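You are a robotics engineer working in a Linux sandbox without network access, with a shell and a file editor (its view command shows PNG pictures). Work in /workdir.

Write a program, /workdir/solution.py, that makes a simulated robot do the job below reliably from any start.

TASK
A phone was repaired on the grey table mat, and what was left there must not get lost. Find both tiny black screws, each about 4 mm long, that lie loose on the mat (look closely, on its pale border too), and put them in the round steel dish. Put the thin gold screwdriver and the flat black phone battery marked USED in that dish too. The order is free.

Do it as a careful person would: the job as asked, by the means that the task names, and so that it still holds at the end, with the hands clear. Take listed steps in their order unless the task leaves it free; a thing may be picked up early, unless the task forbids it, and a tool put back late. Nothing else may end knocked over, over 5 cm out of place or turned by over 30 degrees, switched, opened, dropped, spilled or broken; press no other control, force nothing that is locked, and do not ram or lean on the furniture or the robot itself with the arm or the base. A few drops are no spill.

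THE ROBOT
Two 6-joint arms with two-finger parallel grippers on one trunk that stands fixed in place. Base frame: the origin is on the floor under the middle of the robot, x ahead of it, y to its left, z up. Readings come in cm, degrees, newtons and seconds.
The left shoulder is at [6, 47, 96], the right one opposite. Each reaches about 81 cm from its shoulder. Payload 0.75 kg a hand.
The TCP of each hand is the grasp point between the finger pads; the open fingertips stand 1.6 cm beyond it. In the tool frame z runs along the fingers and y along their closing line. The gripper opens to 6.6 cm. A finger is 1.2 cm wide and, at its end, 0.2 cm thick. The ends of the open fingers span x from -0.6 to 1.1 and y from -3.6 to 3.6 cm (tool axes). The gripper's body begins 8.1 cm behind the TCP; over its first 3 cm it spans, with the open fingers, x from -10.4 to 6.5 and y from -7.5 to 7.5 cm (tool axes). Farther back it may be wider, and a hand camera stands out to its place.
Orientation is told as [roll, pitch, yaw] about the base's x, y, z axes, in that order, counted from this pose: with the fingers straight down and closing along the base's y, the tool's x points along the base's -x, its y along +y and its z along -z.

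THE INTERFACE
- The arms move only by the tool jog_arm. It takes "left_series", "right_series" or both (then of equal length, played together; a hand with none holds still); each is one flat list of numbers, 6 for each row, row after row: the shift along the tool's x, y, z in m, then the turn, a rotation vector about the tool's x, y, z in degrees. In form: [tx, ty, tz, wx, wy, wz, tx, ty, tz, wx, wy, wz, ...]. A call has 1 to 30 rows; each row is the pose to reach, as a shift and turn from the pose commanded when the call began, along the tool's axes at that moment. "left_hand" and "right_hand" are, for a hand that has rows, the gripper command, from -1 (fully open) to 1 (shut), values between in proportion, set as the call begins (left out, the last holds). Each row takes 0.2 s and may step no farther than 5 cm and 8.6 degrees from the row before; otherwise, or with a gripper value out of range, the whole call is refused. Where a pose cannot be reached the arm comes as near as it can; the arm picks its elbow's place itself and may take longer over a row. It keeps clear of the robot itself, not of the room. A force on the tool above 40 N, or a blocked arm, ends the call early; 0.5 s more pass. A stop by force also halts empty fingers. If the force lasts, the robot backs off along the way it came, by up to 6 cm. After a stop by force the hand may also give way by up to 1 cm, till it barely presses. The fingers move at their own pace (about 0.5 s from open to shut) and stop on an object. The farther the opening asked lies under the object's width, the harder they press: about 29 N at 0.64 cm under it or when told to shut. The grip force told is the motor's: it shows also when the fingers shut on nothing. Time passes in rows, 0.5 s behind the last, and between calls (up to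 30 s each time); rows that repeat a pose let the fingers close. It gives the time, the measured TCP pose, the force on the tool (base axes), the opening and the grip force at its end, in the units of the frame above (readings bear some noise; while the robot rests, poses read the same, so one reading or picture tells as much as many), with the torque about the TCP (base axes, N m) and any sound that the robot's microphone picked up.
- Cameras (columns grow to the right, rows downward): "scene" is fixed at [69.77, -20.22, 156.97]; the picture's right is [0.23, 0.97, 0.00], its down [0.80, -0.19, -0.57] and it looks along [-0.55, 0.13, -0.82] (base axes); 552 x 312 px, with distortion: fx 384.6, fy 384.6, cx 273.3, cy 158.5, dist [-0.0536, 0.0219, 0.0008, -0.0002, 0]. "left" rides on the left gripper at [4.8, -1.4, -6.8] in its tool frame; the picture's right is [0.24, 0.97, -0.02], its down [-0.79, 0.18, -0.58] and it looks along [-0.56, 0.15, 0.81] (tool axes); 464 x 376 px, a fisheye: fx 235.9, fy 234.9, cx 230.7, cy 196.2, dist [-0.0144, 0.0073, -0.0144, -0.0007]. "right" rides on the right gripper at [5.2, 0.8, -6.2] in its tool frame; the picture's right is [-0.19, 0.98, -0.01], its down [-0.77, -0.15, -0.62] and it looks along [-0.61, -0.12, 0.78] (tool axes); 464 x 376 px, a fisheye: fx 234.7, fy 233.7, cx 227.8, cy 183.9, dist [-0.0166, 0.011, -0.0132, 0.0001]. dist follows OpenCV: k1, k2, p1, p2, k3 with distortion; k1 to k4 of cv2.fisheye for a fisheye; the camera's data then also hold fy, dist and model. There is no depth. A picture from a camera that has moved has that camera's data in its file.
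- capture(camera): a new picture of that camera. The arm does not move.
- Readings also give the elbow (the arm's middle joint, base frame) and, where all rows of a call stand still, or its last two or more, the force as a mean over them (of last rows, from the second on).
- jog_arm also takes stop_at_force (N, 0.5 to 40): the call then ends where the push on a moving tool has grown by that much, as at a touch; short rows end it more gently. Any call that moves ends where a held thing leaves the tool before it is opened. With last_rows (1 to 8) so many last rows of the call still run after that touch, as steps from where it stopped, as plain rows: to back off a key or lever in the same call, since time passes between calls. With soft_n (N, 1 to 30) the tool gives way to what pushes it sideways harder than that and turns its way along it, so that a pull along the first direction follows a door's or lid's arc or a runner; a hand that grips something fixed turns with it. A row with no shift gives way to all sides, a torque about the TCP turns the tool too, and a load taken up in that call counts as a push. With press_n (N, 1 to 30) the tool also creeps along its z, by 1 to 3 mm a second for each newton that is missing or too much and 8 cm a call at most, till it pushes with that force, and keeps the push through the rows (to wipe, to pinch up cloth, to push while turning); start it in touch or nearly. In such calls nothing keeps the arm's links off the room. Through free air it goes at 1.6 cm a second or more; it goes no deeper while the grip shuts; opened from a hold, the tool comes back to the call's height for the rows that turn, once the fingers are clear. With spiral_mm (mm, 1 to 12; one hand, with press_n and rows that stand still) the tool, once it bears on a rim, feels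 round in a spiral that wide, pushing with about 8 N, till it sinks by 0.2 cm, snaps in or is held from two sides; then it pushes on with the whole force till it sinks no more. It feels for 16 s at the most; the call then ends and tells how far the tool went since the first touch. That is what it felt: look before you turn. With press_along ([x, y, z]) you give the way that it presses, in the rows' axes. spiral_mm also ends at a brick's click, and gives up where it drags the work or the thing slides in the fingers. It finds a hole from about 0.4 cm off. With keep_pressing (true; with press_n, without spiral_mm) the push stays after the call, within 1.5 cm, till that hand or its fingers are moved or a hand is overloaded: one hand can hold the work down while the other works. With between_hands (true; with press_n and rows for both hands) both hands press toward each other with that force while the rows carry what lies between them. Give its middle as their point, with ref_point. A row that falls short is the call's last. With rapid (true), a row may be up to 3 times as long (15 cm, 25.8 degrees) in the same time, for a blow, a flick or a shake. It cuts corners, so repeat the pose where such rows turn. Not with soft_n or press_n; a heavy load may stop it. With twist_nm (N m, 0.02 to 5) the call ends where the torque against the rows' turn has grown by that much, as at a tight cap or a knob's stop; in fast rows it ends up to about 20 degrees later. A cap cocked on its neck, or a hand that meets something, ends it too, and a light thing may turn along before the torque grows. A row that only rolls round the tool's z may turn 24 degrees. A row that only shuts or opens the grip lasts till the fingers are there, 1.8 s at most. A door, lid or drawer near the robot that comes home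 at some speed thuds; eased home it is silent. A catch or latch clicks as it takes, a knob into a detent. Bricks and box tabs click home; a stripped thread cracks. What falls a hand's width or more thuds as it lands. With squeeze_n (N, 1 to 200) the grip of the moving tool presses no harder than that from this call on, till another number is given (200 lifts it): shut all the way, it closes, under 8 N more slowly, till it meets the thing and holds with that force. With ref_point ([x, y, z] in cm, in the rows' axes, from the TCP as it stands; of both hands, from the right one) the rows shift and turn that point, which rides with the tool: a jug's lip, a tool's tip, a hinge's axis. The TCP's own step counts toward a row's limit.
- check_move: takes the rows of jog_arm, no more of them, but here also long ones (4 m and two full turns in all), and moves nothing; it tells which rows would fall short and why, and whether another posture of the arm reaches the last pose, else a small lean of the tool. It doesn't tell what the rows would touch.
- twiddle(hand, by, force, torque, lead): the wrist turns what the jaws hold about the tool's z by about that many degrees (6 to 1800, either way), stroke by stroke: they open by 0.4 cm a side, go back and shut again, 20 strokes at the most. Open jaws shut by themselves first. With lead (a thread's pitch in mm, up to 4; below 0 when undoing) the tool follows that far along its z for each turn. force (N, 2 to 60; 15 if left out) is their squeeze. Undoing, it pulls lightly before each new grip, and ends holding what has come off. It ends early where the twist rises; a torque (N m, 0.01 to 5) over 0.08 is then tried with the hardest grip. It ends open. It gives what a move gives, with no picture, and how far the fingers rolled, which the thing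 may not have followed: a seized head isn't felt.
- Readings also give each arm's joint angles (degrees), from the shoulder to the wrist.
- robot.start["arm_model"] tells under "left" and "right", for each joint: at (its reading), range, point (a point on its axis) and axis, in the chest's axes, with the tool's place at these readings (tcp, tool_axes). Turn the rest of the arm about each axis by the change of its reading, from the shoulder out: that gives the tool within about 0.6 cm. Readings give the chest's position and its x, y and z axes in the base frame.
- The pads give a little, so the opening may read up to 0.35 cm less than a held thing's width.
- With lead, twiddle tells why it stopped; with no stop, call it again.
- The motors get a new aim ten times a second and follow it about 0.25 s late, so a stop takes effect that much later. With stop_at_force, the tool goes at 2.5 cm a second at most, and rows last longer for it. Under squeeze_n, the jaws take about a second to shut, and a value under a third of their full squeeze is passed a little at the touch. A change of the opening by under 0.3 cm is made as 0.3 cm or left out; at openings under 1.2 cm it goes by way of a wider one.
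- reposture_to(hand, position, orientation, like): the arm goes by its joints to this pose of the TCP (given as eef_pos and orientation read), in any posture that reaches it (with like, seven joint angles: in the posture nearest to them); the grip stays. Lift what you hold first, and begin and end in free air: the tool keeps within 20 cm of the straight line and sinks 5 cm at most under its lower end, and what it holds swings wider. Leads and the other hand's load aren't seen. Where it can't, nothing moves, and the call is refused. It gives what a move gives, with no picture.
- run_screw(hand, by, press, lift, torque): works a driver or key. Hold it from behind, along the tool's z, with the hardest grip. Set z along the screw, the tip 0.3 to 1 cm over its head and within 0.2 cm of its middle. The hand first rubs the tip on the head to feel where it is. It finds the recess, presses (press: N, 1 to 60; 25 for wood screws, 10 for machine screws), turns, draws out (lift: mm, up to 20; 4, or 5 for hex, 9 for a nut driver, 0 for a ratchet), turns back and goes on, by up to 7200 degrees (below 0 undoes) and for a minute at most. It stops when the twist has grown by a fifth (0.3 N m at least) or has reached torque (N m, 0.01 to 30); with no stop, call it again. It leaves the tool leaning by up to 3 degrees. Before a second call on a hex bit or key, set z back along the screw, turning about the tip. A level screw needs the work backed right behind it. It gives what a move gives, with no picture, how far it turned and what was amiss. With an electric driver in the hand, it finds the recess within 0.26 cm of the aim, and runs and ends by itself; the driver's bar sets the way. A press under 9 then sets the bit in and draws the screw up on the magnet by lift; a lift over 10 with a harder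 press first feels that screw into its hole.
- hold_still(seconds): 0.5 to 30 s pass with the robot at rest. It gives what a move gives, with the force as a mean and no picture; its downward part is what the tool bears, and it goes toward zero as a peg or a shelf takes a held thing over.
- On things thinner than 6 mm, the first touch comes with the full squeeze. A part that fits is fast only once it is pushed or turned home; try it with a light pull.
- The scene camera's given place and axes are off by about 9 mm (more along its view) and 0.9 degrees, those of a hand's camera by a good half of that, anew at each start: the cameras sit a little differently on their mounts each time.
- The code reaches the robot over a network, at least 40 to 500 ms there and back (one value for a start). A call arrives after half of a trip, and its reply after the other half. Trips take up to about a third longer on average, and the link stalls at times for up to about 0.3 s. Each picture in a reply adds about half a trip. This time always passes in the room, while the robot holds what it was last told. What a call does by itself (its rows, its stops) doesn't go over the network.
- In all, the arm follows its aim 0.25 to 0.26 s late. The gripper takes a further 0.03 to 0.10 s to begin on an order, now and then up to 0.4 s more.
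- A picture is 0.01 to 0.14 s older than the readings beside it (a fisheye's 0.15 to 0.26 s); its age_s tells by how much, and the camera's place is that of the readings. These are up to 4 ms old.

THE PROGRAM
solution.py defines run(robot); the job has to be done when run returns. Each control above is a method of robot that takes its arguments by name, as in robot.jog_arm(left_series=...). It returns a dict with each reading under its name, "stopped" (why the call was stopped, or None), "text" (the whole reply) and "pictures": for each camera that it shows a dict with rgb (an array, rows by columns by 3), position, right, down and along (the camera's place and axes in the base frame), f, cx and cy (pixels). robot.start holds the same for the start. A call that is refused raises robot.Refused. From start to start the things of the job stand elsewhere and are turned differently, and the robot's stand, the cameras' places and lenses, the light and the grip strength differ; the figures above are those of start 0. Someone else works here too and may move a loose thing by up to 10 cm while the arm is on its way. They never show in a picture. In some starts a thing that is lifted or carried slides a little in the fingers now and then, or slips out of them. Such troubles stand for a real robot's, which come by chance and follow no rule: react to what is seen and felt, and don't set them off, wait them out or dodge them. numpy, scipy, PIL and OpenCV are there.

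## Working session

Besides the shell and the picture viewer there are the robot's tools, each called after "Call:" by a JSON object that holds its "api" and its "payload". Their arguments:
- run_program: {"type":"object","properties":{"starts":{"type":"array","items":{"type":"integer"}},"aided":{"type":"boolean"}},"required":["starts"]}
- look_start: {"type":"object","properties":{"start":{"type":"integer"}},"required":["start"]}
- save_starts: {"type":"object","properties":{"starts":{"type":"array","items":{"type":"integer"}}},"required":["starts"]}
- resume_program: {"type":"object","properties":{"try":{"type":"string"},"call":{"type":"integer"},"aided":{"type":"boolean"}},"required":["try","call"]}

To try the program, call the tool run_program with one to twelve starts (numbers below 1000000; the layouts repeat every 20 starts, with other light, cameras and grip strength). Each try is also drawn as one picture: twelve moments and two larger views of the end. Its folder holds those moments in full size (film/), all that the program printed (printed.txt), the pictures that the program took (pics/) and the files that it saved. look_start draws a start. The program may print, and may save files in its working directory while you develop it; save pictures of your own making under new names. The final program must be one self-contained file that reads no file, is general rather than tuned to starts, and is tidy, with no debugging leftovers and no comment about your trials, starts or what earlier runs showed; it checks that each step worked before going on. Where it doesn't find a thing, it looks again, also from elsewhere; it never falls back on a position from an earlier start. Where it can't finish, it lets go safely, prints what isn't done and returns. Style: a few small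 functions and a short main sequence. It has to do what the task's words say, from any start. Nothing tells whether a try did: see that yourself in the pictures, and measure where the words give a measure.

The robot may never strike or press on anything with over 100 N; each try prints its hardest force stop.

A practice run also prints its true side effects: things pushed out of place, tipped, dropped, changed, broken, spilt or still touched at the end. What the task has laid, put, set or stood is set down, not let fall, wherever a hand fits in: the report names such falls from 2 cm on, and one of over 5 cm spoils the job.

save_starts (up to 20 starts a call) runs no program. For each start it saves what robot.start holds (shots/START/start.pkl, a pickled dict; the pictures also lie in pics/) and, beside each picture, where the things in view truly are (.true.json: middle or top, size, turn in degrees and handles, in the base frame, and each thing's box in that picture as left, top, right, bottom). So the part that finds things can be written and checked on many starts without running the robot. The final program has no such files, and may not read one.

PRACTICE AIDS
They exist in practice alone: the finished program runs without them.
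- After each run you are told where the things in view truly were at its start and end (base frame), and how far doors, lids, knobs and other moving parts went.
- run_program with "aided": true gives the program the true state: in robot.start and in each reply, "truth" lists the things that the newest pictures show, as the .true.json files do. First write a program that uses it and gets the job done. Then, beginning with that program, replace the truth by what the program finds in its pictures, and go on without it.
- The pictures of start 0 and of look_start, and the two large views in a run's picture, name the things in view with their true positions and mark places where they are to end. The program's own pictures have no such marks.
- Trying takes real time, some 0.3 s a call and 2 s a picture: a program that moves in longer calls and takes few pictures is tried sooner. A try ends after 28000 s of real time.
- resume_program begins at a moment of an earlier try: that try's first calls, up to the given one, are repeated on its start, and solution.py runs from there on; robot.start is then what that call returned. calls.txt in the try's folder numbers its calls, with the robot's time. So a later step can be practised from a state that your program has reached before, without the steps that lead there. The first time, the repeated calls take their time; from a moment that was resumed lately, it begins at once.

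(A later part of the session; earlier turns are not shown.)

```bash
cd /workdir && cat src/c_hand.py src/d_things.py
```

```text
# ---------------------------------------------------------------- arms

JOINTS = [0, 1, 3, 4, 5, 6]    # of the seven readings: swivel, shoulder, elbow, forearm, wrist, roll
LAG = np.array([[-0.16, -1.5, -0.45, -0.15, -0.2, -0.2],    # by how much a joint trails its command, turning back
                [0.16, 0.4, 0.45, 0.15, 0.2, 0.2]])         # and turning forward
LAG_SPREAD = np.array([0.6, 1.8, 0.8, 0.8, 0.8, 1.0])
PLAY = np.array([0.1, 0.5, 0.6, 0.25, 0.25, 0.5])           # a joint is not turned back for less than this
LEAST_ELBOW, STRAIGHT_ELBOW, STRETCHED_ELBOW = 22.0, 42.0, 58.0
WRIST = np.array([0, 0, -21.6])                             # in the fingertips' frame
ERROR_SIZES = np.array([1.2] * 3 + [2.5] * 3 + [0.5, 0.8, 0.8, 1.5, 1.5, 2.0] + [0.4] * 3 + [0.5] * 3)
ERROR_DRIFT = np.array([0.03, 0.03, 0, 0, 0, 0.03] + [0] * 6 + [0.03] * 3 + [0.06] * 3)    # the mat may creep
SHUT = 0.06                                                 # a smaller opening feels empty
NOTHING = np.zeros((0, 3))


class Trouble(Exception):
    """A step did not work."""


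class Stopped(Trouble):
    """The robot ended a move early."""


class Slipped(Trouble):
    """A held thing left the fingers."""


class NoWay(Trouble):
    """No arm can take a pose that would do."""


class NotFound(Trouble):
    """A thing was looked for everywhere in vain."""


def solve(forward, target, joints, low=-np.inf, high=np.inf):
    """The joint angles near the given ones for which forward comes closest to the target pose."""
    for _ in range(30):
        back = inv(forward(joints))
        effect = np.array([twist(back @ forward(joints + step)) / 0.01 for step in 0.01 * np.eye(6)]).T
        step = lsq_linear(effect, twist(back @ target), (low - joints, high - joints), method="bvls").x
        joints = (joints + step * 15 / max(np.abs(step[:5]).max(), 15) + 180) % 360 - 180
        if np.abs(step).max() < 0.01:
            break
    return joints


class Hand:
    """An arm with its gripper and camera. Each picture of the mat teaches it the errors of its readings."""

    def __init__(self, robot, side):
        self.robot, self.side, self.mat = robot, side, np.eye(4)
        model, chest = robot.start["arm_model"][side], np.array(robot.start["chest position"])
        self.home, limits, self.axes = (np.array(model[key])[JOINTS] for key in ("at", "range", "axis"))
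        self.low, self.high = limits[:, 0] + 2, limits[:, 1] - 2
        self.low[2] = LEAST_ELBOW
        self.pivots = np.array(model["point"])[JOINTS] + chest
        self.home_pose = pose(model["tcp"] + chest, Rotation.from_matrix(np.transpose(model["tool_axes"])).as_matrix())
        self.mount = inv(self.home_pose) @ View(robot.start["pictures"][side]).told
        self.errors, self.doubt = np.zeros(18), np.diag(ERROR_SIZES ** 2)    # of the base, the joints and the camera
        self.fingers = inv(self.mount) @ TIPS                                # the fingertips in the camera's frame
        self.aim, self.lag = self.home.copy(), LAG.copy()                    # the joints as last commanded
        self.heading = np.zeros(6, int)                                      # 1 where a joint last turned forward
        self.load = NOTHING                                                  # points of a held thing, from the tips
        self.mat_sightings, self.fingers_found, self.stalled = 0, False, False
        self.read(robot.start)

    def forward(self, joints):
        """The TCP in the base frame, as the robot would read it."""
        result = np.eye(4)
        for axis, pivot, angle in zip(self.axes, self.pivots, np.radians(joints - self.home)):
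            rotation = cv2.Rodrigues(axis * angle)[0]
            result = result @ pose(pivot - rotation @ pivot, rotation)
        return result @ self.home_pose

    def camera(self, joints, errors):
        return nudge(errors[:6]) @ inv(self.mat) @ self.forward(joints + errors[6:12]) @ self.mount @ nudge(errors[12:])

    def tips(self, joints=None):
        """The true pose of the fingertips over the mat."""
        return self.camera(self.joints if joints is None else joints, self.errors) @ self.fingers

    def shoulder(self):
        return moved(nudge(self.errors[:6]) @ inv(self.mat), self.pivots[1])

    def goal(self, tips):
        """The joint angles that bring the fingertips closest to this pose."""
        joints = solve(self.tips, tips, self.joints, np.r_[self.low[:5], -np.inf], np.r_[self.high[:5], np.inf])
        return np.clip(joints, self.low, self.high)

    def reaches(self, tips):
        joints = self.goal(tips)
        spare = np.minimum(joints - self.low, self.high - joints).min()
        return spare > 6 and np.allclose(self.tips(joints), tips, atol=0.02)

    def read(self, reply):
        def reading(name):
            return np.array(reply[f"{self.side}_{name}"], float)
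        told = pose(reading("eef_pos")) @ turn("xyz", reading("orientation")) @ DOWN
        self.joints = solve(self.forward, told, reading("joint angles")[JOINTS])
        self.opening, self.push = float(reading("opening")), reading("ft_force")[2]

    def look(self):
        """A new picture, with the camera's true pose."""
        view = photograph(self.robot, self.side)
        self.joints = solve(self.forward, view.told @ inv(self.mount), self.joints)
        view.pose = self.camera(self.joints, self.errors)
        self.fingers_found = self.fingers_found or self.find_fingers(view)
        solids = [hull[i:i + 8] for hull in finger_hulls(self.opening) for i in range(0, len(hull) - 4, 4)]
        view.clear[view.cover([moved(self.tips(), solid) for solid in [*solids, self.load] if len(solid)], 4)] = 0
        rows, columns = np.indices(view.grey.shape)
        view.clear[np.hypot(columns - view.lens["cx"], rows - view.lens["cy"]) > 0.92 * view.lens["f"]] = 0
        guesses = np.random.default_rng(0).normal(0, 0.6 * ERROR_SIZES, (0 if self.mat_sightings else 12, 18))
        fit = max((fit_edges(view, lambda x: moved(inv(self.camera(self.joints, x)), PRINT), self.errors,
                             self.doubt + np.diag(ERROR_DRIFT ** 2), first=first) for first in [self.errors, *guesses]),
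                  key=lambda fit: fit.matched.sum())
        view.matched = fit.matched.sum()  # dev
        if fit.matched.sum() > (30 if self.mat_sightings else 140):
            self.errors, self.doubt, self.mat_sightings = fit.values, fit.covariance, self.mat_sightings + 1
        view.pose = self.camera(self.joints, self.errors)
        return view

    def find_fingers(self, view):
        """Measure where the fingers stand before the camera. Tells whether their outline was found."""
        outline, told, sizes = finger_edges(self.opening), inv(self.mount) @ TIPS, np.array([0.5] * 3 + [0.35] * 3)
        fit = max((fit_edges(view, lambda x: moved(nudge(x) @ told, outline), np.zeros(6), np.diag(sizes ** 2),
                             first=first) for first in np.random.default_rng(0).normal(0, 0.7 * sizes, (10, 6))),
                  key=lambda fit: fit.matched.sum())
        ends = [fit.matched[(outline[:, 0, 2] == 0) & (outline[:, 0, 1] * side > 0)].sum() for side in (1, -1)]
        if fit.matched.sum() < 60 or min(ends) < 5:
            return False
        self.fingers = nudge(fit.values) @ told
        return True

    def command(self, path, **options):
        """Command these joint angles, one set for each row."""
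        back = inv(self.forward(self.aim))
        rows = np.array([twist(back @ self.forward(joints)) for joints in path]) / [100, 100, 100, 1, 1, 1]
        try:
            reply = self.robot.jog_arm(**{f"{self.side}_series": rows.ravel().tolist()}, **options)
        except self.robot.Refused as refusal:
            raise Trouble(f"the {self.side} arm refused: {refusal}") from refusal
        self.read(reply)
        self.aim = path[-1]
        stop = reply["stopped"] or ("out of reach" if "out of reach" in reply["text"] else None)
        if stop:
            self.settle(self.joints + LAG[0])
        if len(self.load) and ("left the tool" in str(stop) or self.opening < np.ptp(self.load[:, 1]) - 0.5):
            self.load = NOTHING
            raise Slipped(f"the {self.side} hand has lost what it held")
        if stop:
            raise Stopped(f"the {self.side} arm: {stop}")

    def settle(self, joints):
        """Rows count from the last command, which a stop changes. This gives a known command afresh."""
        target, self.aim = self.forward(joints), self.joints
        angles = Rotation.from_matrix((target @ inv(DOWN))[:3, :3]).as_euler("xyz", degrees=True)
        with suppress(self.robot.Refused):
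            reply = self.robot.reposture_to(hand=self.side, position=target[:3, 3].tolist(),
                                            orientation=angles.tolist(), like=np.insert(joints, 2, 0).tolist())
            self.read(reply)
            self.aim = self.joints if reply["stopped"] else joints

    def glide(self, goal, pace, in_turn=False):
        """One smooth move. Each joint's command runs ahead by as much as that joint has lately trailed."""
        way = goal - self.joints
        self.heading = np.where(np.abs(way) > PLAY, way > 0, self.heading)
        if in_turn and goal[2] - way[2] / 2 < STRETCHED_ELBOW:
            self.heading[1:3] = self.heading[1 + np.abs(way[1:3]).argmax()]
        lag = self.lag[self.heading, range(6)]
        poses = [self.forward(joints) for joints in np.linspace(self.joints, goal, 9)]
        steps = np.array([twist(inv(a) @ b) for a, b in zip(poses, poses[1:])]).reshape(8, 2, 3)
        count = int(4 * np.pi * (norm(steps, axis=2) / [pace, 2 * pace]).max()) + 1
        shares = (1 - np.cos(np.linspace(0, np.pi, count + 1))) / 2
        path = [(self.aim + self.joints + lag) / 2, *(self.joints + lag + np.outer([*shares, 1], way))]
        for first in range(0, len(path), 24):
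            self.command(path[first:first + 24])
        self.lag[self.heading, range(6)] += 0.5 * (goal - self.joints) * ((way > 0) == self.heading)
        self.lag = np.clip(self.lag, LAG - LAG_SPREAD, LAG + LAG_SPREAD)

    def turn_joints(self, goal, pace):
        """Go to these joint angles.

        As a stretched arm draws back, the friction of shoulder and elbow turning against each other reads as a hard
        push. So there they take turns in small steps, first the one that lifts the hand.
        """
        start, way = self.joints, goal - self.joints
        if not self.stalled and (way[2] < 0 or start[2] > (STRAIGHT_ELBOW if len(self.load) else STRETCHED_ELBOW)):
            return self.glide(goal, pace)
        elbows = [elbow for elbow in np.arange(STRETCHED_ELBOW, LEAST_ELBOW, -4.5)
                  if min(start[2], goal[2]) + 1.5 < elbow < max(start[2], goal[2]) - 1.5]
        for share in [*sorted((elbow - start[2]) / way[2] for elbow in elbows), 1]:
            stage = start + share * way
            up, down = sorted((stage - self.joints)[1:3])
            if stage[2] + self.joints[2] < 2 * STRETCHED_ELBOW and up < -0.5 and down > 0.5:
                lifted = np.minimum(stage, self.joints)
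                self.glide(np.r_[stage[0], lifted[1:3], stage[3], stage[4] + down, stage[5]], pace, in_turn=True)
            self.glide(stage, pace, in_turn=True)

    def travel(self, goal, pace=3.5):
        """Go to these joint angles through free air, and go on if friction stops the stretched arm."""
        for tries_left in range(5, -1, -1):
            try:
                return self.turn_joints(goal, pace)
            except Stopped:
                if not tries_left or self.joints[2] > STRETCHED_ELBOW:
                    raise
                self.stalled = True

    def go(self, tips, within=0.6, pace=3.5):
        """Bring the fingertips to a pose in free air, correcting until they are that close."""
        for _ in range(4):
            self.travel(self.goal(tips), pace)
            if norm((self.tips() - tips)[:3, 3]) < within:
                return

    def rise(self, height):
        """Go straight up until the fingertips are this high over the mat."""
        tips = self.tips()
        for level in (min(tips[2, 3] + 1.5, height), height):
            if self.tips()[2, 3] < height - 0.4:
                self.go(above(tips, level), pace=1.5)
        if self.tips()[2, 3] < height - 1.0:
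            raise Trouble(f"the {self.side} hand does not rise")

    def cross(self, tips, clearance=CLEAR, within=0.6):
        """Go over to above a pose, with no part of the hand or its load dipping under the clearance."""
        shape = np.vstack([hand_points(self.opening), self.load])
        ends = [self.goal(above(end, clearance)) for end in (self.tips(), tips)]
        lowest = min(moved(self.tips(joints), shape)[:, 2].min() for joints in np.linspace(*ends, 9))
        height = clearance + max(clearance - lowest, 0)
        self.rise(height)
        self.go(above(tips, height), within, pace=2.0 if len(self.load) else 3.5)

    def descend(self, tips, height):
        """Go straight down in short steps to a height over a pose, and give that pose as it was aimed at.

        Small errors are left to the wrist, so that the large joints need not turn back against their friction.
        """
        off = np.clip(moved(tips, WRIST) - moved(self.tips(), WRIST), -0.4, 0.4)
        swing = nudge(np.degrees([0, 0, 0, off[1], -off[0], 0]) / norm(WRIST))
        tips = pose(tips[:3, 3], (swing @ tips)[:3, :3])
        for level in tips[2, 3] + height + np.array([7.0, 4.2, 2.2, 0.8, 0.0]):
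            if self.tips()[2, 3] > level + 0.4:
                self.turn_joints(self.goal(above(tips, level)), pace=1.5)
            if self.tips()[2, 3] > level + 0.9 and self.push > 16:
                raise Trouble(f"the {self.side} hand met something on its way down")
        return tips

    def touch(self, tips, margin):
        """Go down until the hand rests lightly on something, which is due within this margin of the pose."""
        tips = self.descend(tips, margin)
        lag, free = self.lag[self.heading, range(6)], self.push
        for height in np.arange(margin - 0.12, -tips[2, 3] - 1.0, -0.12):
            self.command([self.goal(raised(tips, height)) + lag])
            short = self.tips()[2, 3] - tips[2, 3] - height
            if short > 0.35 or (short > 0.08 and self.push > free + 3.5):
                return self.command([self.goal(raised(tips, height + short - 0.05)) + lag])
        raise Trouble(f"the {self.side} hand touched nothing")

    def slide(self, way):
        """Shift the fingertips slowly by this much."""
        self.glide(self.goal(pose(way) @ self.tips()), pace=0.6)

    def grip(self, opening, squeeze=200):
        self.command([self.aim] * 2, **{f"{self.side}_hand": 1 - 2 * opening / FULL_OPENING}, squeeze_n=squeeze)

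    def release(self, opening):
        self.load = NOTHING
        self.grip(opening)

    def park(self, swing=0):
        """Draw the hand back to its shoulder, high over the table."""
        goal = solve(self.forward, pose(self.pivots[1]) @ turn("z", swing) @ pose([28, 0, 13]) @ DOWN, self.home)
        self.travel(goal)
        self.settle(goal)
        self.lag = LAG.copy()


# ---------------------------------------------------------------- finding things

def flat_edges(corners, step=0.25):
    return edges([[x, y, 0] for x, y in corners], step)


LABEL = np.vstack([    # the battery's black field, its white heading and its bar code
    flat_edges([(-3.3, -2.75), (2, -2.75), (2, 2.75), (-3.3, 2.75), (-3.3, -2.75)]),
    flat_edges([(2.1, 2.75), (3.3, 2.75), (3.3, -2.75), (2.1, -2.75)]),
    flat_edges([(-2.9, -0.5), (-2.9, 2.5), (-1.8, 2.5), (-1.8, -0.5), (-2.9, -0.5)])])
BACK = flat_edges([(-3.3, -2.75), (3.3, -2.75), (3.3, 2.75), (-3.3, 2.75), (-3.3, -2.75)])    # its plain back
HANDLE = np.vstack([    # the screwdriver's gold handle and its cap
    flat_edges([(3.35, -0.15), (2.05, -0.4), (-3.85, -0.4), (-3.85, 0.4), (2.05, 0.4), (3.35, 0.15)], 0.15),
    flat_edges([(-4.6, 0.38), (-4.6, -0.38), (-5.45, -0.38), (-5.45, 0.38), (-4.6, 0.38)], 0.08)])
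PROFILE = np.array([[0.845, 0.27], [0.95, 0.92], [1, 1]])    # the dish's floor, lip and rim, by its radius and height


def dish_outline(place):
    return np.vstack([oval(0, 0, 1, 1, z, 0.08) * [radius, radius, 1]
                      for radius, z in PROFILE * place[2:]]) + [*place[:2], 0]


def dish_floor(dish):
    return 0.33 * dish[3]


def in_dish(dish, place):
    return norm(place[:2] - dish[:2]) < PROFILE[0, 0] * dish[2]


# To find a thing: its outline at a place (x, y, yaw or radius, height), the yaws or radii to try, the score that
# hints at it and the one that proves it. To take it: its half size, the spots along it to hold, and the opening.
Kind = namedtuple("Kind", "name height outline trials hint proof half holds opening", defaults=[None] * 7)
DISH = Kind("dish", 4.2, dish_outline, list(np.arange(6.2, 8.9, 0.15)), hint=0.25, proof=0.3)
BATTERY = Kind("battery", 0.35, lambda place: moved(lying(place, place[3]), LABEL), range(0, 360, 4),
               hint=0.34, proof=0.48, half=(3.3, 2.75), holds=(0.0, -1.3, 1.3), opening=FULL_OPENING)
FACE_DOWN = BATTERY._replace(outline=lambda place: moved(lying(place, place[3]), BACK), hint=0.45, proof=0.7)
DRIVER = Kind("screwdriver", 0.45, lambda place: moved(lying(place, place[3]), HANDLE), range(0, 360, 3),
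              hint=0.36, proof=0.33, half=(5.45, 0.4), holds=(-1.0, -2.2, 0.2), opening=2.0)
SCREW = Kind("screw", 0.1, hint=1.35, proof=1.7, half=(0.15, 0.15), holds=(0.0,), opening=1.6)
FINE = Grid(-np.add(MAT, 1), np.add(MAT, 1), 0.07)


def prepared(kind, views):
    """The views as they show a thing's edges best, and whether it is known which side of these is the paler one."""
    views = [view.golden() if kind is DRIVER else view.stark() if kind is FACE_DOWN else view for view in views]
    return views, kind in (BATTERY, DRIVER)


def sight(kind, views, place):
    """The exact place of a thing, if the views show it at about this place; else None."""
    if kind is SCREW:
        return sight_screw(views, place)
    doubt = np.diag([0.3, 0.3, kind.trials[1] - kind.trials[0], min(0.15 * place[3], 0.3)]) ** 2
    views, sided = prepared(kind, views)
    seen = shown = False
    for view in views:
        place, doubt, matched = fit_edges(view, lambda x: moved(inv(view.pose), kind.outline(x)), place,
                                          doubt + np.diag([0.1, 0.1, 0, 0]) ** 2, sided)
        seen, shown = seen | matched, shown | (sample(view.clear, view.pixels(kind.outline(place)))[:, 0] > 0)
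    note("sight", kind.name, len(views), place.round(2), seen.mean().round(2), shown.mean().round(2))  # dev
    return place if seen.mean() > kind.proof * max(shown.mean(), 0.4) else None


def locate(kind, views, ground=0.0):
    """The place (x, y, yaw or radius, height) of the dish, battery or screwdriver anywhere on the mat, or None."""
    clearer, sided = prepared(kind, views)
    grid, order = Grid(-np.add(MAT, 3), np.add(MAT, 3), 0.2), 1 if sided else 2
    outlines = np.array([kind.outline([0, 0, trial, ground + kind.height]) for trial in kind.trials])
    heights, maps = outlines[0, :, 0, 2].round(2), []
    for z in np.unique(heights):
        fields = [edge_field(view, grid, z, order) for view in clearer]
        maps.append(list(match_outlines(np.mean(fields, axis=0), grid, outlines[:, heights == z], order)))
    maps = np.mean(maps, axis=0) * (beyond(grid.xy, MAT) < 0)
    best = maps.max(axis=(1, 2)).argmax()
    score, xy = grid.peak(maps[best])
    note("locate", kind.name, len(views), xy.round(1), round(score, 2))  # dev
    return sight(kind, views, np.r_[xy, kind.trials[best], ground + kind.height]) if score > kind.hint else None


def dot_contrast(flat, grid):
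    """By how much each cell differs from both its row and its column (squared). Edges and lines give little."""
    plains = [ndimage.median_filter(flat, line) for line in ((1, 19), (19, 1))]
    both = np.array([blurred(((flat - plain) / (plain + 20)) ** 2, 1.5) for plain in plains])
    along_edge = np.choose((np.abs(grid.xy) - PANEL).argmax(axis=2), both)    # across it, a screw blends in
    return np.where(np.abs(beyond(grid.xy, PANEL, 2.3)) < 0.7, along_edge, both.min(axis=0))


def specks(view, grid, ground, dish=None):
    """Weighted maps of a view: how much each cell stands out, how unlike bare mat it is, and the weight itself."""
    if dish is not None:
        view = copy(view)
        view.clear = view.clear * ~view.cover([dish_outline(dish)[:, 0]], 1)
    flat = view.from_above(blurred(view.rgb.mean(axis=2), 0.5), grid, ground + SCREW.height)
    seen, flat = cv2.erode(np.uint8(np.isfinite(flat)), np.ones((19, 19))), np.nan_to_num(flat)
    contrast, off_panel = dot_contrast(flat, grid), beyond(grid.xy, PANEL, 2.3)
    slope = 3 * norm(slopes(blurred(np.log(flat + 20), 1.5)), axis=2)
    slope[(np.abs(off_panel) < 0.4) | (beyond(grid.xy, MAT, 1.5) > -0.4)] = 0
    black = flat < 0.55 * np.median(np.r_[flat[(seen > 0) & (off_panel < 0)], 0])
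    busy = np.maximum(contrast, slope ** 2 - 0.002) + 0.04 * black    # soft shadows do not count
    distance = norm(grid.points(ground) - view.pose[:3, 3], axis=2)
    return np.array([contrast, busy, seen]) * seen * (15 / distance) ** 4 * (distance < 26)


def speck_scores(maps):
    """How many times more each cell stands out than anything in a ring round it. Only lone specks score high."""
    contrast, busy = np.sqrt(maps[:2] / (maps[2] + 0.1)).astype(np.float32)
    ring = np.uint8(np.abs(np.hypot(*np.mgrid[-12:13, -12:13]) - 10.5) < 2)
    around = cv2.dilate(busy, ring)
    return contrast / (0.01 + around + 15 * around ** 2) * cv2.erode(np.uint8(maps[2] > 0), ring)


def sight_screw(views, place):
    """Where a screw is expected, it only has to be clearly the strongest speck near by."""
    grid = Grid(place[:2] - 2.5, place[:2] + 2.5, FINE.cell)
    contrast, _, weight = sum(specks(view, grid, place[3] - SCREW.height) for view in views)
    contrast = np.sqrt(contrast / (weight + 0.1))
    peak, xy = grid.peak(contrast * (norm(grid.xy - place[:2], axis=2) < 0.8))
    off = norm(grid.xy - xy, axis=2)
    note("speck", len(views), round(peak, 3), round(peak / (0.005 + contrast[(off > 0.55) & (off < 0.9)].max()), 2), xy.round(2))  # dev
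    if peak < SCREW.proof * (0.005 + contrast[(off > 0.55) & (off < 0.9)].max()):
        return None
    return np.r_[np.average(grid.xy[off < 0.35], axis=0, weights=contrast[off < 0.35] ** 4), place[2:]]
```

```bash
cd /workdir && cat src/e_plan.py src/f_job.py
```

```text
# ---------------------------------------------------------------- choosing poses

LEANS = range(0, 41, 4)
PLINTH_FRONT, PLINTH_TOP = 19.0, 87.0    # the robot's own base plate with a margin, in the base frame


def direction(vector):
    return np.degrees(np.arctan2(vector[1], vector[0]))


def unit(vector):
    return vector / norm(vector)


def bearing(hand, xy):
    return direction(xy[:2] - hand.shoulder()[:2])


def pointing(hand, point, yaw, lean):
    """The fingertips at a point, with the wrist leant toward the shoulder to reach farther."""
    outward = bearing(hand, point)
    return lying([*point[:2], outward], point[2]) @ nudge([0, 0, 0, 0, -lean, 0]) @ lying([0, 0, yaw - outward]) @ DOWN


def cheapest(options, purpose):
    """Of (cost, hand, pose of the fingertips), the hand and pose of the cheapest that can be reached.

    A stretched arm and a rolled wrist add to the cost.
    """
    def total(option):
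        cost, hand, tips = option
        arm = moved(tips, WRIST) - hand.shoulder()
        return cost + max(norm(arm) - 53.5, 0) ** 2 + abs((direction(tips[:, 0]) - direction(arm)) % 360 - 180) / 20

    within = [option for option in options if norm(moved(option[2], WRIST) - option[1].shoulder()) < 60.5]
    for _, hand, tips in sorted(within, key=total):
        points = moved(hand.mat @ tips, hand_points(FULL_OPENING))
        clear = np.all((points[:, 0] > PLINTH_FRONT) | (points[:, 2] > PLINTH_TOP))
        if clear and hand.reaches(above(tips, CLEAR)) and hand.reaches(tips):
            return hand, tips
    raise NoWay(f"there is no way to {purpose}")


def dish_gap(dish, points, inside):
    """The least room between the dish's wall and points that come straight down inside or outside it."""
    (radii, heights), off = (PROFILE * dish[2:]).T, norm(points[:, :2] - dish[:2], axis=1)
    sideways = np.interp(points[:, 2], heights[:2], radii[:2]) - off if inside else off - dish[2]
    return np.maximum(sideways, points[:, 2] - dish[3]).min()


def viewpoints(hands, point, distance, twisted):
    """Ways to look at a point from a distance, with the wrist rolled by about the given angle."""
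    for (rank, hand), lean, extra in product(enumerate(hands), LEANS, (0, -30, 30, -60, 60)):
        tips = pointing(hand, point, bearing(hand, point) + twisted + extra, lean) @ pose([0, 0, -distance])
        yield lean / 2 + abs(extra) / 4 + 12 * rank, hand, above(tips, LOW)


def grasps(hands, kind, place, dish):
    """Ways to take a thing, clear of the dish, if possible upright and with a hand that also reaches the dish."""
    shape, yaws = hand_points(kind.opening), range(0, 360, 15 if kind is SCREW else 180)
    tilts = (0, -6, 6, -12, 12) if kind is DRIVER else (0,)
    for hold, yaw, tilt, pitch in product(kind.holds, yaws, tilts, (0, -5, 5, -10, 10, -16, 16, -24, 24)):
        tips = lying(place) @ lying([hold, 0, yaw]) @ nudge([0, 0, 0, tilt, pitch, 0]) @ pose([0, 0, -0.4]) @ DOWN
        tips = raised(tips, -moved(tips, shape)[:, 2].min())
        room = dish_gap(dish, moved(tips, shape), inside=False)
        cost = abs(pitch) + pitch ** 2 / 10 + 2.5 * abs(tilt) + 10 * abs(hold - kind.holds[0]) - 15 * min(room, 1.0)
        if room > 0.05:
            for hand in hands:
                yield cost + max(norm(dish[:2] - hand.shoulder()[:2]) - 57, 0) ** 2 / 4, hand, tips


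def placings(hand, kind, grasp, dish, floor, screws):
    """Ways to set a held thing down in the dish, clear of the wall and of the screws, which go toward the side."""
    shape = np.vstack([hand.load, hand_points(kind.opening)])
    screws = np.array([[*xy, floor] for xy in [*screws, dish[:2] + 99]])
    offsets, step = ((2.6, 3.2, 3.6, 4.0, 4.4), 20) if kind is SCREW else ((0.1, 0.5, 1.0, 1.6), 45)
    for lean, yaw in product(LEANS[:10], bearing(hand, dish) + np.arange(-150, 151, 30)):
        middle = pointing(hand, np.r_[dish[:2], floor], yaw, lean)
        middle[:3, 3] += np.r_[dish[:2] - (middle @ grasp)[:2, 3], floor - moved(middle, shape)[:, 2].min()]
        fall = (middle @ grasp)[2, 3] - floor
        for off, angle in product(offsets, np.radians(range(0, 360, step))):
            tips = pose([off * np.cos(angle), off * np.sin(angle), 0]) @ middle
            points = moved(tips, shape)
            wall = dish_gap(dish, points, inside=True)
            if wall > 0 and fall < 1.7:
                fingers = norm(points[len(hand.load):, None] - screws, axis=2).min()    # opening, they would flick one
                apart = beyond(moved(inv(tips @ grasp), screws)[:, :2], kind.half).min()
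                aside = 2 * min(apart, 8) - 4 * off if kind is SCREW else off
                room = 32 * min(wall, 0.9) ** 0.5 + 35 * min(fingers, 1.6) ** 0.5 + 12 * min(apart, 0.8)
                yield lean / 2 + lean ** 2 / 40 + 5 * fall + aside - room, hand, tips


def strokes(hands, start, depth, way, yaw):
    """Ways to put the fingers through a point and this deep below it, so that they can go on along a level way."""
    for hand, lean, flip in product(hands, LEANS[:7], (0, 180)):
        tips = pointing(hand, start, yaw + flip, lean) @ pose([0, 0, depth / np.cos(np.radians(lean))])
        if hand.reaches(pose([*way, 0]) @ tips):
            yield lean, hand, tips


# ---------------------------------------------------------------- looking round

class Bench:
    """Both hands, of which one at a time works over the mat, and what is known of the things on it."""

    def __init__(self, robot):
        self.robot, self.hands = robot, [Hand(robot, side) for side in ("right", "left")]
        self.dish, self.last_seen = None, {}
        self.screws, self.pile = [], 0.0          # in the dish: the screws, from its middle, and the height of the rest
        self.tried = np.zeros(FINE.shape, int)    # how often each spot of the mat was taken for a screw
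        self.sweeps, self.dish_shift = 0, np.zeros(2)
        self.grasp = self.taken_at = None         # the held thing from the fingertips, and where these took it

    @property
    def hand(self):
        return self.hands[0]

    def use(self, hand):
        """Make this hand the one at work. It learns its errors from high up before it comes near anything."""
        if hand is not self.hand:
            self.withdraw()
            self.hands.reverse()
        spots = sorted(product((-9, 0, 9), (-16, -6, 6, 16), [0]), key=lambda spot: norm(spot - hand.shoulder()))
        for spot, twisted in zip(np.array(spots), (-50, 20, -20, 50) * 3):
            if hand.mat_sightings >= 4 and hand.fingers_found:
                return
            with suppress(NoWay):
                hand.go(cheapest(viewpoints([hand], spot, HIGH, twisted), "see the mat")[1], within=2)
                hand.look()
        raise Trouble(f"the {hand.side} camera does not find the mat and the fingers")

    def withdraw(self):
        self.hand.rise(LOW)
        self.hand.park()

    def park(self, swing=0):
        for hand in self.hands:
            hand.park(swing)

    def look_at(self, xy, distance, twisted):
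        """A picture of a spot, between wide open fingers."""
        hand, tips = cheapest(viewpoints(self.hands, np.r_[xy[:2], 0], distance, twisted), "see that spot")
        self.use(hand)
        hand.cross(tips, within=1.0)
        if hand.opening < FULL_OPENING - 0.5:
            hand.grip(FULL_OPENING)
        return hand.look()

    def look_twice(self, xy, distance):
        return [self.look_at(xy, distance, twisted) for twisted in (-50, 20)]


def survey(bench):
    """Find the mat, and note where the dish, the battery and the screwdriver seem to be."""
    for swing in (None, 0, 35, -35):
        if swing is not None:
            bench.park(swing)
        mat = find_mat([photograph(bench.robot, camera) for camera in ("scene", "left", "right")])
        if mat is not None:
            break
    else:
        raise NotFound("the mat was not found")
    for hand in bench.hands:
        hand.mat = mat
    for view, kind in product([hand.look() for hand in bench.hands], (DISH, BATTERY, DRIVER)):
        place = locate(kind, [view])
        if place is not None:
            bench.last_seen[kind.name] = place[:2]
    bench.park()


def spot_in(views, kind, dish):
    """Where the views show the dish, battery or screwdriver, on the mat or in the dish; else None."""
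    place = locate(kind, views)
    if kind is DISH or (place is not None and not in_dish(dish, place)):
        return place
    place = locate(kind, views, dish_floor(dish) + 0.1)
    return place if place is not None and in_dish(dish, place) else None


def find(bench, kind):
    """Look for the dish, battery or screwdriver where it was last seen, then from all over the mat."""
    last = bench.last_seen.get(kind.name, np.zeros(2))
    for station in [None, *sorted(product((-14, -3, 8), (-23, -8, 8, 23)), key=lambda spot: norm(spot - last))]:
        with suppress(NoWay):
            hint = last if station is None else spot_in([bench.look_at(station, HIGH, -20)], kind, bench.dish)
            place = None if hint is None else spot_in(bench.look_twice(hint, 13), kind, bench.dish)
            if place is not None:
                bench.last_seen[kind.name] = place[:2]
                return place
    raise NotFound(f"the {kind.name} was not found")


def find_screw(bench):
    """Sweep the mat from close by, outward from the other parts, until a lone speck shows from several sides."""
    origin = bench.last_seen.get("screw", bench.last_seen.get("battery", bench.dish[:2]))
    stations = [origin, *np.array(list(product(np.arange(-15.5, 19, 5.5), np.arange(-25, 26, 8.3))))]
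    evidence, on_mat = np.zeros((3, *FINE.shape)), beyond(FINE.xy, MAT, 4.0) < -0.4
    twisted, bench.sweeps = (-40, -15, 30)[bench.sweeps % 3], bench.sweeps + 1
    while stations:
        with suppress(NoWay):
            evidence += specks(bench.look_at(stations.pop(0), LOW, twisted), FINE, 0, bench.dish)
            score, xy = FINE.peak(speck_scores(evidence) * on_mat * (bench.tried < 5))
            note("sweep", len(stations), round(score, 2), xy.round(1))  # dev
            if score > SCREW.hint:
                near = norm(FINE.xy - xy, axis=2) < 0.5
                bench.tried += near
                evidence += sum(specks(view, FINE, 0, bench.dish) for view in bench.look_twice(xy, LOW))
                score, xy = FINE.peak(speck_scores(evidence) * near)
                note("again", round(score, 2), xy.round(2))  # dev
                if score > SCREW.proof:
                    bench.last_seen["screw"] = xy
                    return np.r_[xy, 0, SCREW.height]
        stations.sort(key=lambda spot: norm(spot - origin) + norm(spot - bench.hand.tips()[:2, 3]) / 2)
    return find_screw_in_dish(bench)


def find_screw_in_dish(bench):
    """A screw that is nowhere on the mat may have slipped into the dish, where glints are no sign of clutter."""
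    dish, floor = bench.dish, dish_floor(bench.dish)
    views = bench.look_twice(dish[:2] + [0, 2], LOW) + bench.look_twice(dish[:2] - [0, 2], LOW)
    contrast, _, weight = sum(specks(view, FINE, floor) for view in views)
    from_wall = PROFILE[0, 0] * dish[2] - norm(FINE.xy - dish[:2], axis=2)
    contrast[from_wall < 0.3] = 0
    for known in [np.zeros(2), *bench.screws]:    # the very middle of the dish looks like a screw
        contrast[norm(FINE.xy - dish[:2] - known, axis=2) < 0.6] = 0
    score, xy = FINE.peak(speck_scores(np.array([contrast, contrast, weight])) * (from_wall > 0.4))
    note("sweep dish", round(score, 2), xy.round(1))  # dev
    if score < 1.4 * SCREW.proof:
        raise NotFound("a screw was not found")
    return np.r_[xy, 0, floor + SCREW.height]


# ---------------------------------------------------------------- the job

def begin_stroke(bench, xy, depth, way, yaw):
    """Bring a hand over the beginning of a level stroke that runs this deep below the dish's rim."""
    hand, tips = cheapest(strokes(bench.hands, np.r_[xy, bench.dish[3]], depth, way, yaw), "work by the dish's wall")
    bench.use(hand)
    hand.cross(tips)
    return hand, tips


def make_room(bench, place):
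    """Take the dish by its far rim, and draw it about 2 cm away from a thing that is too close to it."""
    dish, away = bench.dish, unit(bench.dish[:2] - place[:2])
    shift = bench.dish_shift + 2.3 * away
    way = shift * min(DISH_LEEWAY / norm(shift), 1) - bench.dish_shift
    if way @ away < 0.8:
        raise NoWay("the dish is in the way and may not be shifted any farther")
    hand, tips = begin_stroke(bench, dish[:2] + PROFILE[1, 0] * dish[2] * away, 1.2, way, direction(away) + 90)
    hand.grip(2.2)
    hand.descend(tips, 0)
    hand.grip(0, squeeze=6)
    hand.slide([*way, 0.1])
    hand.look(); LOG[-1].update(tag="held", xy=dish[:2])  # dev
    hand.grip(3.0)
    bench.dish = find(bench, DISH)
    bench.dish_shift += bench.dish[:2] - dish[:2]
    note("DISH shifted", way.round(2), (bench.dish[:2] - dish[:2]).round(2))  # dev
    if norm(bench.dish[:2] - dish[:2]) < 0.3:
        raise Trouble("the dish did not give way")


def lay_flat(bench, kind):
    """A thing that slipped on its way may lean on the dish. Make room, and push it aside along the mat."""
    outward = unit(bench.taken_at[:2, 3] - bench.dish[:2])
    with suppress(NoWay):
        make_room(bench, bench.taken_at[:2, 3])
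    middle, along = bench.dish[:2] + (bench.dish[2] + 2.5) * outward, outward[::-1] * [1, -1]
    along = min(along, -along, key=lambda way: (beyond(middle + 9 * way, MAT) > -5, way[0]))
    bench.last_seen[kind.name] = middle + 5 * along
    hand, tips = begin_stroke(bench, middle - 7 * along, bench.dish[3], 10 * along, direction(outward))
    hand.grip(0)
    hand.touch(tips, 0.9)
    if hand.tips()[2, 3] < 0.45:    # else the fingers rest on something that they would drag along
        hand.slide([*(10 * along), -0.15])


def choose_grasp(bench, kind, place):
    """The hand and the pose with which to take a thing. Room is made if the dish leaves none."""
    while True:
        try:
            return cheapest(grasps(bench.hands, kind, place, bench.dish), f"take the {kind.name}")
        except NoWay:
            if norm(place[:2] - bench.dish[:2]) > bench.dish[2] + 7:
                raise
        make_room(bench, place)


def lift(bench):
    """Lift the held thing a little. If it could catch under the dish's rim, draw it out from there first."""
    hand, dish = bench.hand, bench.dish
    bench.taken_at = hand.tips()
    inmost = min(moved(hand.tips(), hand.load)[:, :2] - dish[:2], key=norm)
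    if norm(inmost) < dish[2] + 0.7:
        bench.taken_at[:2, 3] += (dish[2] + 1.2) * unit(inmost) - inmost
        note("STATE", "draw out", round(norm(inmost) - dish[2], 2))  # dev
        hand.go(raised(bench.taken_at, 0.6), within=0.45, pace=1.0)
    hand.rise(2.5)


def pick(bench, kind, place):
    """Come down on a thing, watching it on the way, shut the fingers on it and lift it a little."""
    hand, tips = choose_grasp(bench, kind, place)
    grasp, views = inv(tips) @ lying(place), []
    bench.use(hand)
    hand.cross(above(tips, LOW))
    hand.grip(max(kind.opening, 3.3))
    for height in (5.0, 2.5):
        hand.descend(lying(place) @ inv(grasp), height)
        views.append(hand.look())
        seen = sight(kind, views if kind is SCREW else views[-1:], place)
        place = place if seen is None else seen
    if seen is None and kind is not SCREW:    # from straight above, a screw can shine just like the mat
        raise Trouble(f"the {kind.name} is no longer where it was seen")
    hand.grip(kind.opening)
    hand.touch(lying(place) @ inv(grasp), 0.45)
    note("AIM", kind.name, twist(inv(lying(place) @ inv(grasp)) @ hand.tips()).round(2))  # dev
    if hand.tips()[2, 3] > place[3] + 0.4:
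        raise Trouble(f"the fingers came down on something beside the {kind.name}")
    if kind is SCREW:    # gently, yet not before the fingers are nearly shut, since they rub on the mat
        hand.grip(0.3)
        hand.grip(0, squeeze=6)
    else:
        hand.grip(0)
    if abs(hand.opening - 2 * kind.half[1]) > 0.4:
        raise Trouble(f"the fingers did not get the {kind.name}")
    corners = list(product(np.linspace(-1, 1, 5), (-1, 1), [0]))
    hand.load = moved(grasp, np.multiply(corners, [*kind.half, 0]))
    bench.grasp = grasp
    lift(bench)
    if hand.opening < SHUT and sight(kind, [hand.look()], place) is not None:    # a screw can sink into the pads
        raise Trouble(f"the {kind.name} stayed on the mat")
    note("HELD", kind.name, hand.opening)  # dev


def put(bench, kind):
    """Set the held thing down in the dish, and give the place where it then lies."""
    hand, dish = bench.hand, bench.dish
    floor, screws = dish_floor(dish) + bench.pile * (kind is not SCREW), [dish[:2] + xy for xy in bench.screws]
    tips = cheapest(placings(hand, kind, bench.grasp, dish, floor, screws), f"set the {kind.name} down")[1]
    hand.cross(tips, dish[3] + OVER_RIM)
    seen = sight(DISH, [hand.look()], dish)
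    if seen is None or norm(seen[:2] - dish[:2]) > 0.7:
        raise Trouble("the dish is no longer where it was seen")
    hand.touch(tips, 0.6)
    note("DOWN", kind.name, twist(inv(tips) @ hand.tips()).round(2), hand.opening)  # dev
    thing, views = hand.tips() @ bench.grasp, []
    felt, on_floor = hand.opening > SHUT, hand.tips()[2, 3] > dish_floor(dish) / 2
    hand.release(kind.opening)
    for height in (5.0, 7.5):
        hand.rise(height)
        views.append(hand.look())
    place = np.r_[thing[:2, 3], direction(thing[:, 0]), floor + kind.height]
    seen = sight(kind, views, place)
    note("PLACED", kind.name, thing[:3, 3].round(2), None if seen is None else seen.round(2))  # dev
    if seen is None and kind is SCREW and felt:    # the dish's glints can hide a screw
        seen = place
    if seen is None or not in_dish(dish, seen) or not on_floor:
        bench.last_seen[kind.name] = place[:2]
        raise Trouble(f"the {kind.name} is not seen in the dish where it was set down")
    return seen


def let_go(bench, kind):
    """Open the fingers, after laying what they still hold back where it was taken."""
    hand = bench.hand
    for _ in range(3):
        with suppress(Trouble):
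            if len(hand.load):
                hand.cross(bench.taken_at, bench.dish[3] + OVER_RIM)
                hand.touch(bench.taken_at, 0.6)
            break
    hand.release(kind.opening)


def stow(bench, kind):
    """Find a thing and set it down in the dish, unless it lies there already."""
    place = find_screw(bench) if kind is SCREW else find(bench, kind)
    if not in_dish(bench.dish, place):
        pick(bench, kind, place)
        place = put(bench, kind)
    if kind is SCREW:
        bench.screws.append(place[:2] - bench.dish[:2])
    if kind in (BATTERY, FACE_DOWN):
        bench.pile = BATTERY.height


def keep_trying(bench, kind):
    """Stow a thing, beginning afresh after each mishap. Tells whether it is in the dish."""
    troubles = []
    while len(troubles) < 8 and NoWay not in troubles and troubles.count(NotFound) <= 2 * troubles.count(Slipped):
        try:
            if troubles[-2:] == [NotFound, NotFound] and kind is BATTERY:    # it may have turned over as it fell
                kind = FACE_DOWN
            elif troubles[-1:] == [NotFound] and kind is not SCREW:
                lay_flat(bench, kind)
            if troubles or bench.dish is None:
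                bench.dish = find(bench, DISH)
            stow(bench, kind)
            return True
        except Trouble as trouble:
            print(trouble)
            troubles.append(type(trouble))
            let_go(bench, kind)
    return False


def run(robot):
    bench, undone = Bench(robot), [SCREW, SCREW, BATTERY, DRIVER]
    try:
        survey(bench)
        for kind in undone * 3:    # what fails at first may work once the other things are out of the way
            if kind in undone and keep_trying(bench, kind):
                undone.remove(kind)
        finale(bench)  # dev
    except Trouble as trouble:
        print(trouble)
    with suppress(Trouble):
        bench.withdraw()
    print("Not done: " + ", ".join(kind.name for kind in undone) if undone else "All four things are in the dish.")
```

```bash
cd /workdir && cat my/debug.py my/x2.py my/t31.py my/sub.py my/end.py my/lg.py my/v25b.py my/dv.py
```

```text
# ======== dev only
import pickle, traceback, builtins
LOG, LINES = [], []
CLOCK = [0, 0, 0, 0]
def note(*a):
    LINES.append(' '.join(str(x) for x in a)); LOG.append(dict(what='note', a=[str(x) if isinstance(x, Exception) else x for x in a]))
def print(*a):
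    builtins.print(str(a[0])[:900 if 'Trace' in str(a[0]) or 'File' in str(a[0]) else 100]); note('SAY', *a)
def finale(bench):
    for twisted in (-60, 30):
        bench.look_at(bench.dish, LOW + 1, twisted); LOG[-1]['tag'] = 'end'
    note('END', bench.dish.round(2), [(bench.dish[:2] + s).round(2) for s in bench.screws])
_look, _command, _run = Hand.look, Hand.command, run
def look(self):
    before = self.tips(); v = _look(self); n = sum(l['what'] == 'view' for l in LOG)
    LINES.append(f'  view{n} call{CLOCK[0]} {self.side} m{v.matched} corr {(self.tips() - before)[:3, 3].round(2)} ff {self.fingers_found}')
    LOG.append(dict(what='view', lens=v.lens, pose=v.pose, clear=np.packbits(v.clear > 0), tips=self.tips(), opening=self.opening, side=self.side, tag='', call=CLOCK[0], truth=CLOCK[1]))
    return v
def command(self, path, **o):
    try: _command(self, path, **o)
    finally:
        t = self.tips()
        LINES.append(f'    call{CLOCK[0]} t{CLOCK[3]:.0f} {self.side[0]} n{len(path)} {t[:3, 3].round(2)} tilt {np.degrees(np.arccos(min(1, -t[2, 2]))):.0f} lag {(self.aim - self.joints).round(2)} el {self.joints[2]:.0f} fz {self.push} F {norm(CLOCK[2][self.side + "_ft_force"]):.0f} op {self.opening} {"G" if o else ""}')
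Hand.look, Hand.command = look, command
class Spy:
    def __init__(s, r): s.r = r
    def __getattr__(s, k):
        f = getattr(s.r, k)
        if k in ('start', 'Refused'): return f
        def call(**a):
            CLOCK[0] += 1
            try: out = f(**a)
            except s.r.Refused as e: LINES.append(f'REFUSED {k} {e}'); raise
            CLOCK[1] = out.get('truth')
            if 'left_ft_force' in out: CLOCK[2] = out; CLOCK[3] = out['time_s']
            if out.get('stopped'): LINES.append(f'STOP {k} ' + out['stopped'][:110])
            LINES.extend('SOUND ' + l for l in out['text'].split('\n') if 'sound' in l.lower() or 'heard' in l.lower())
            return out
        return call
def run(robot):
    np.set_printoptions(suppress=True, linewidth=200)
    try: _run(Spy(robot))
    except Exception: print(traceback.format_exc()[-900:])
    finally:
        open('trace.txt', 'w').write('\n'.join(LINES) + '\n'); pickle.dump(LOG, open('log.pkl', 'wb'))
# dev experiment: ways of shutting on a screw, mostly end to end
def _run(robot):
    bench = Bench(robot); survey(bench); bench.dish = find(bench, DISH); rng = np.random.default_rng(1)
    def g(o, s=200):
        hand.grip(o, s); log.append('%.2f/%.0f' % (hand.opening, CLOCK[2][hand.side + '_finger_force']))
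    def v0(): g(0.3); g(0, 6)
    def v1(): g(0.02)
    def v2(): g(0.35); g(0.02, 5)
    place = None
    for n, variant in enumerate([v2] * 16 + [v1] * 16 + [v0] * 16):
        if place is None:
            place = find_screw(bench); hand, tips = choose_grasp(bench, SCREW, place); grasp = inv(tips) @ lying(place)
            bench.use(hand); hand.cross(above(tips, LOW))
        place[2] = (-45, 45)[n % 2] + rng.uniform(-12, 12); log = []
        hand.go(above(lying(place) @ inv(grasp), 3.0), pace=4)
        if n % 16 == 0: hand.grip(1.6); variant(); note('VAR empty', variant.__name__, *log); log = []
        hand.grip(3.3); seen = sight(SCREW, [hand.look()], place); place = place if seen is None else seen
        hand.grip(1.6); hand.touch(lying(place) @ inv(grasp), 0.45); at = hand.tips()
        variant(); hand.rise(1.0); held = hand.opening
        note('VAR', variant.__name__, seen is not None, *log, '%.2f/%.0f' % (held, CLOCK[2][hand.side + '_finger_force']))
        with suppress(Trouble): hand.touch(at, 0.4)
        place[:2] = (hand.tips() @ grasp)[:2, 3]
        hand.grip(1.6); hand.rise(2.0)
        if held < 0.08: place = None; bench.tried[:] = 0
_command0 = _command
def _command(self, path, **o):
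    with suppress(Stopped): _command0(self, path, **o)
import glob,re,numpy as np
np.set_printoptions(suppress=True,precision=2)
R=[]
for f in sorted(glob.glob('/workdir/runs/0*/trace.txt')):
    if int(f.split('/')[3][:3])<18: continue
    L=[l for l in open(f).read().split('\n') if 'SOUND' not in l]
    for i,l in enumerate(L):
        if l.startswith('AIM screw '):
            P=lambda s:np.array(re.search(r'\[([^]]*)\]',s).group(1).split(),float)
            op=lambda s:float(re.search(r'op (\S+)',s).group(1))
            try: R.append((np.linalg.norm(P(L[i+1])-P(L[i-1])),*P(l)[[0,1,3]],op(L[i+1]),op(L[i+2]),op(L[i+3])))
            except Exception: pass
R=np.array(sorted(R)); print(len(R)); print('shift x y roll op1 op2 op3'); print(R)
def sub(p,*pairs):
    p='/workdir/src/'+p; s=open(p).read()
    for a,b in pairs:
        assert s.count(a)==1,(p,a); s=s.replace(a,b)
    open(p,'w').write(s)
from lg import *
import sys,os,re
T=[]
for d in sorted(glob.glob(f'/workdir/runs/{sys.argv[1]}_*'),key=lambda d:int(d.split('start')[1])):
    run=os.path.basename(d); L,V=getlog(run); N=[l['a'] for l in L if l['what']=='note']; txt=open(d+'/trace.txt').read()
    F=max(int(x) for x in re.findall(r' F (\d+)',txt)); sw=[a[2] for a in N if a[0]=='sweep']
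    sh=lambda k:min([a[4]/max(a[5],.4) for a in N if a[0]=='sight' and a[1]==k][2:]+[9])
    print(run[4:],'views',len(V),'F',F,'sweep',len(sw),[round(float(x),2) for x in sw if x>1.1],'speck',min([a[3] for a in N if a[0]=='speck' and a[1]>1]+[99]),'held',[a[2] for a in N if a[0]=='HELD'],
      'aim %.2f'%max([abs(a[2][:3]).max() for a in N if a[0]=='AIM']+[0]),'down %.2f'%max([abs(a[2][:3]).max() for a in N if a[0]=='DOWN']+[0]),'share %.2f %.2f %.2f'%(sh('dish'),sh('battery'),sh('screwdriver')),'DISH'*any(a[0][:4]=='DISH' for a in N),'SOUND'*('SOUND' in txt),'REFUSED'*('REFUSED' in txt))
    E=[a for a in N if a[0]=='END']
    if E:
        dish,S=E[0][1],E[0][2]; g=Grid(dish[:2]-7.5,dish[:2]+7.499,.05); z=dish_floor(dish)+.1
        for v in [v for v in V if v.tag=='end']:
            v.clear[:]=1; im=np.nan_to_num(v.from_above(v.rgb,g,z)); im=np.ascontiguousarray(255*(im/np.percentile(im,99))**.7,np.float32)
            for s in S: cv2.circle(im,tuple(int(x) for x in ((s-g.low)/g.cell)[::-1]),14,(255,0,0))
            T.append(cv2.putText(im,run[9:],(2,14),0,.5,(255,255,0)))
if T: save('a.png',tile(T,4) if len(T)<=8 else cv2.resize(tile(T,6),None,fx=.8,fy=.8,interpolation=cv2.INTER_AREA))
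from replay import *
def getlog(run):
    import os
    L=pickle.load(open(glob.glob(f'/workdir/runs/{run}/log.pkl')[-1],'rb')); V=[]
    for l in L:
        if l['what']=='view':
            v=View(l['lens']); v.pose=l['pose']; v.clear=np.unpackbits(l['clear'])[:v.grey.size].reshape(v.grey.shape).astype(np.float32)
            v.tips,v.tag,v.opening,v.side,v.truth,v.call=l['tips'],l['tag'],l['opening'],l['side'],l['truth'],l['call']; v.n=len(V); V.append(v)
    return L,V
def crop(v,point=None,half=40,size=240,text='',gain=True):
    c=v.pixels(v.tips[:3,3] if point is None else np.array(point,float)); k=size/2/half
    im=cv2.warpAffine(v.rgb,np.array([[k,0,size/2-c[0]*k],[0,k,size/2-c[1]*k]]),(size,size),flags=cv2.INTER_CUBIC)
    if gain: im=255*(np.clip(im,0,255)/max(np.percentile(im,99.5),1))**.7
    im=np.ascontiguousarray(im,np.float32)
    for a,b in ((0,1),(0,-1),(1,0),(-1,0)): cv2.line(im,(size//2+a*size//2,size//2+b*size//2),(size//2+a*(size//2-10),size//2+b*(size//2-10)),(255,0,0))
    cv2.putText(im,f'{v.n} {v.tag} {text}',(2,12),0,.45,(255,255,0)); return im
if __name__=='__main__':
    import sys
    L,V=getlog(sys.argv[1])
    save('a.png',tile([cv2.putText(V[int(i)].rgb.copy(),i,(2,14),0,.5,(255,255,0)) for i in sys.argv[2:]],3))
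from dv import *
D={64:[41.9,3.0,79.6],65:[41.4,4.5,79.8],67:[42.6,-1.4,78.8],68:[45.9,2.8,79.8],69:[38.8,2.1,78.7],72:[57.3,-49.9,78.6],75:[50.8,-59.1,78.6],95:[50.8,-59.1,78.6],76:[50.1,54.9,78.9],79:[40.6,-6.6,80.0],80:[34.0,-8.2,79.1],86:[44.5,9.7,79.1]}
S=[int(a) for a in sys.argv[1:]]
T=[]
for s in S:
    c=np.array(D[s])-[0,0,.7]
    V=dishviews(f'025_start{s}',c,far=19)
    T+= [dcrop(v,c,400,str(s)) for v in V[-4:]]
save('a.png',tile(T,4))
"""dv.py RUN x y z first last: crops of the dish from the pictures that look at it from close by"""
from replay import *
import sys,json,os
def dishviews(run,c,lo=0,hi=1e9,far=19):
    out=[]
    for f in sorted(glob.glob(f'/workdir/runs/{run}/pics/*t.json'),key=lambda f:int(os.path.basename(f).split('_')[0])):
        n=int(os.path.basename(f).split('_')[0]); d=json.load(open(f)); p=np.array(d['position'])
        if lo<=n<=hi and norm(p-c)<far and unit(c-p)@d['along']>0.8:
            d['rgb']=cv2.imread(f[:-4]+'png')[...,::-1]; d.setdefault('f',d.get('fx')); v=View(d); v.n=n; out.append(v)
    return out
def dcrop(v,c,size=400,text=''):
    half=v.lens['f']*np.arctan(7.5/norm(v.pose[:3,3]-c)); m=v.pixels(c); k=size/2/half
    im=cv2.warpAffine(v.rgb,np.array([[k,0,size/2-m[0]*k],[0,k,size/2-m[1]*k]]),(size,size),flags=cv2.INTER_CUBIC)
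    im=np.ascontiguousarray(255*(np.clip(im,0,255)/max(np.percentile(im,99.5),1))**.8,np.float32)
    return cv2.putText(im,f'{text} {v.n}',(2,14),0,.5,(255,255,0))
if __name__=='__main__':
    c=np.array(sys.argv[2:5],float); V=dishviews(sys.argv[1],c,int(sys.argv[5]),int(sys.argv[6])); print([v.n for v in V])
    save('a.png',tile([dcrop(v,c) for v in V[-9:]],3))
```

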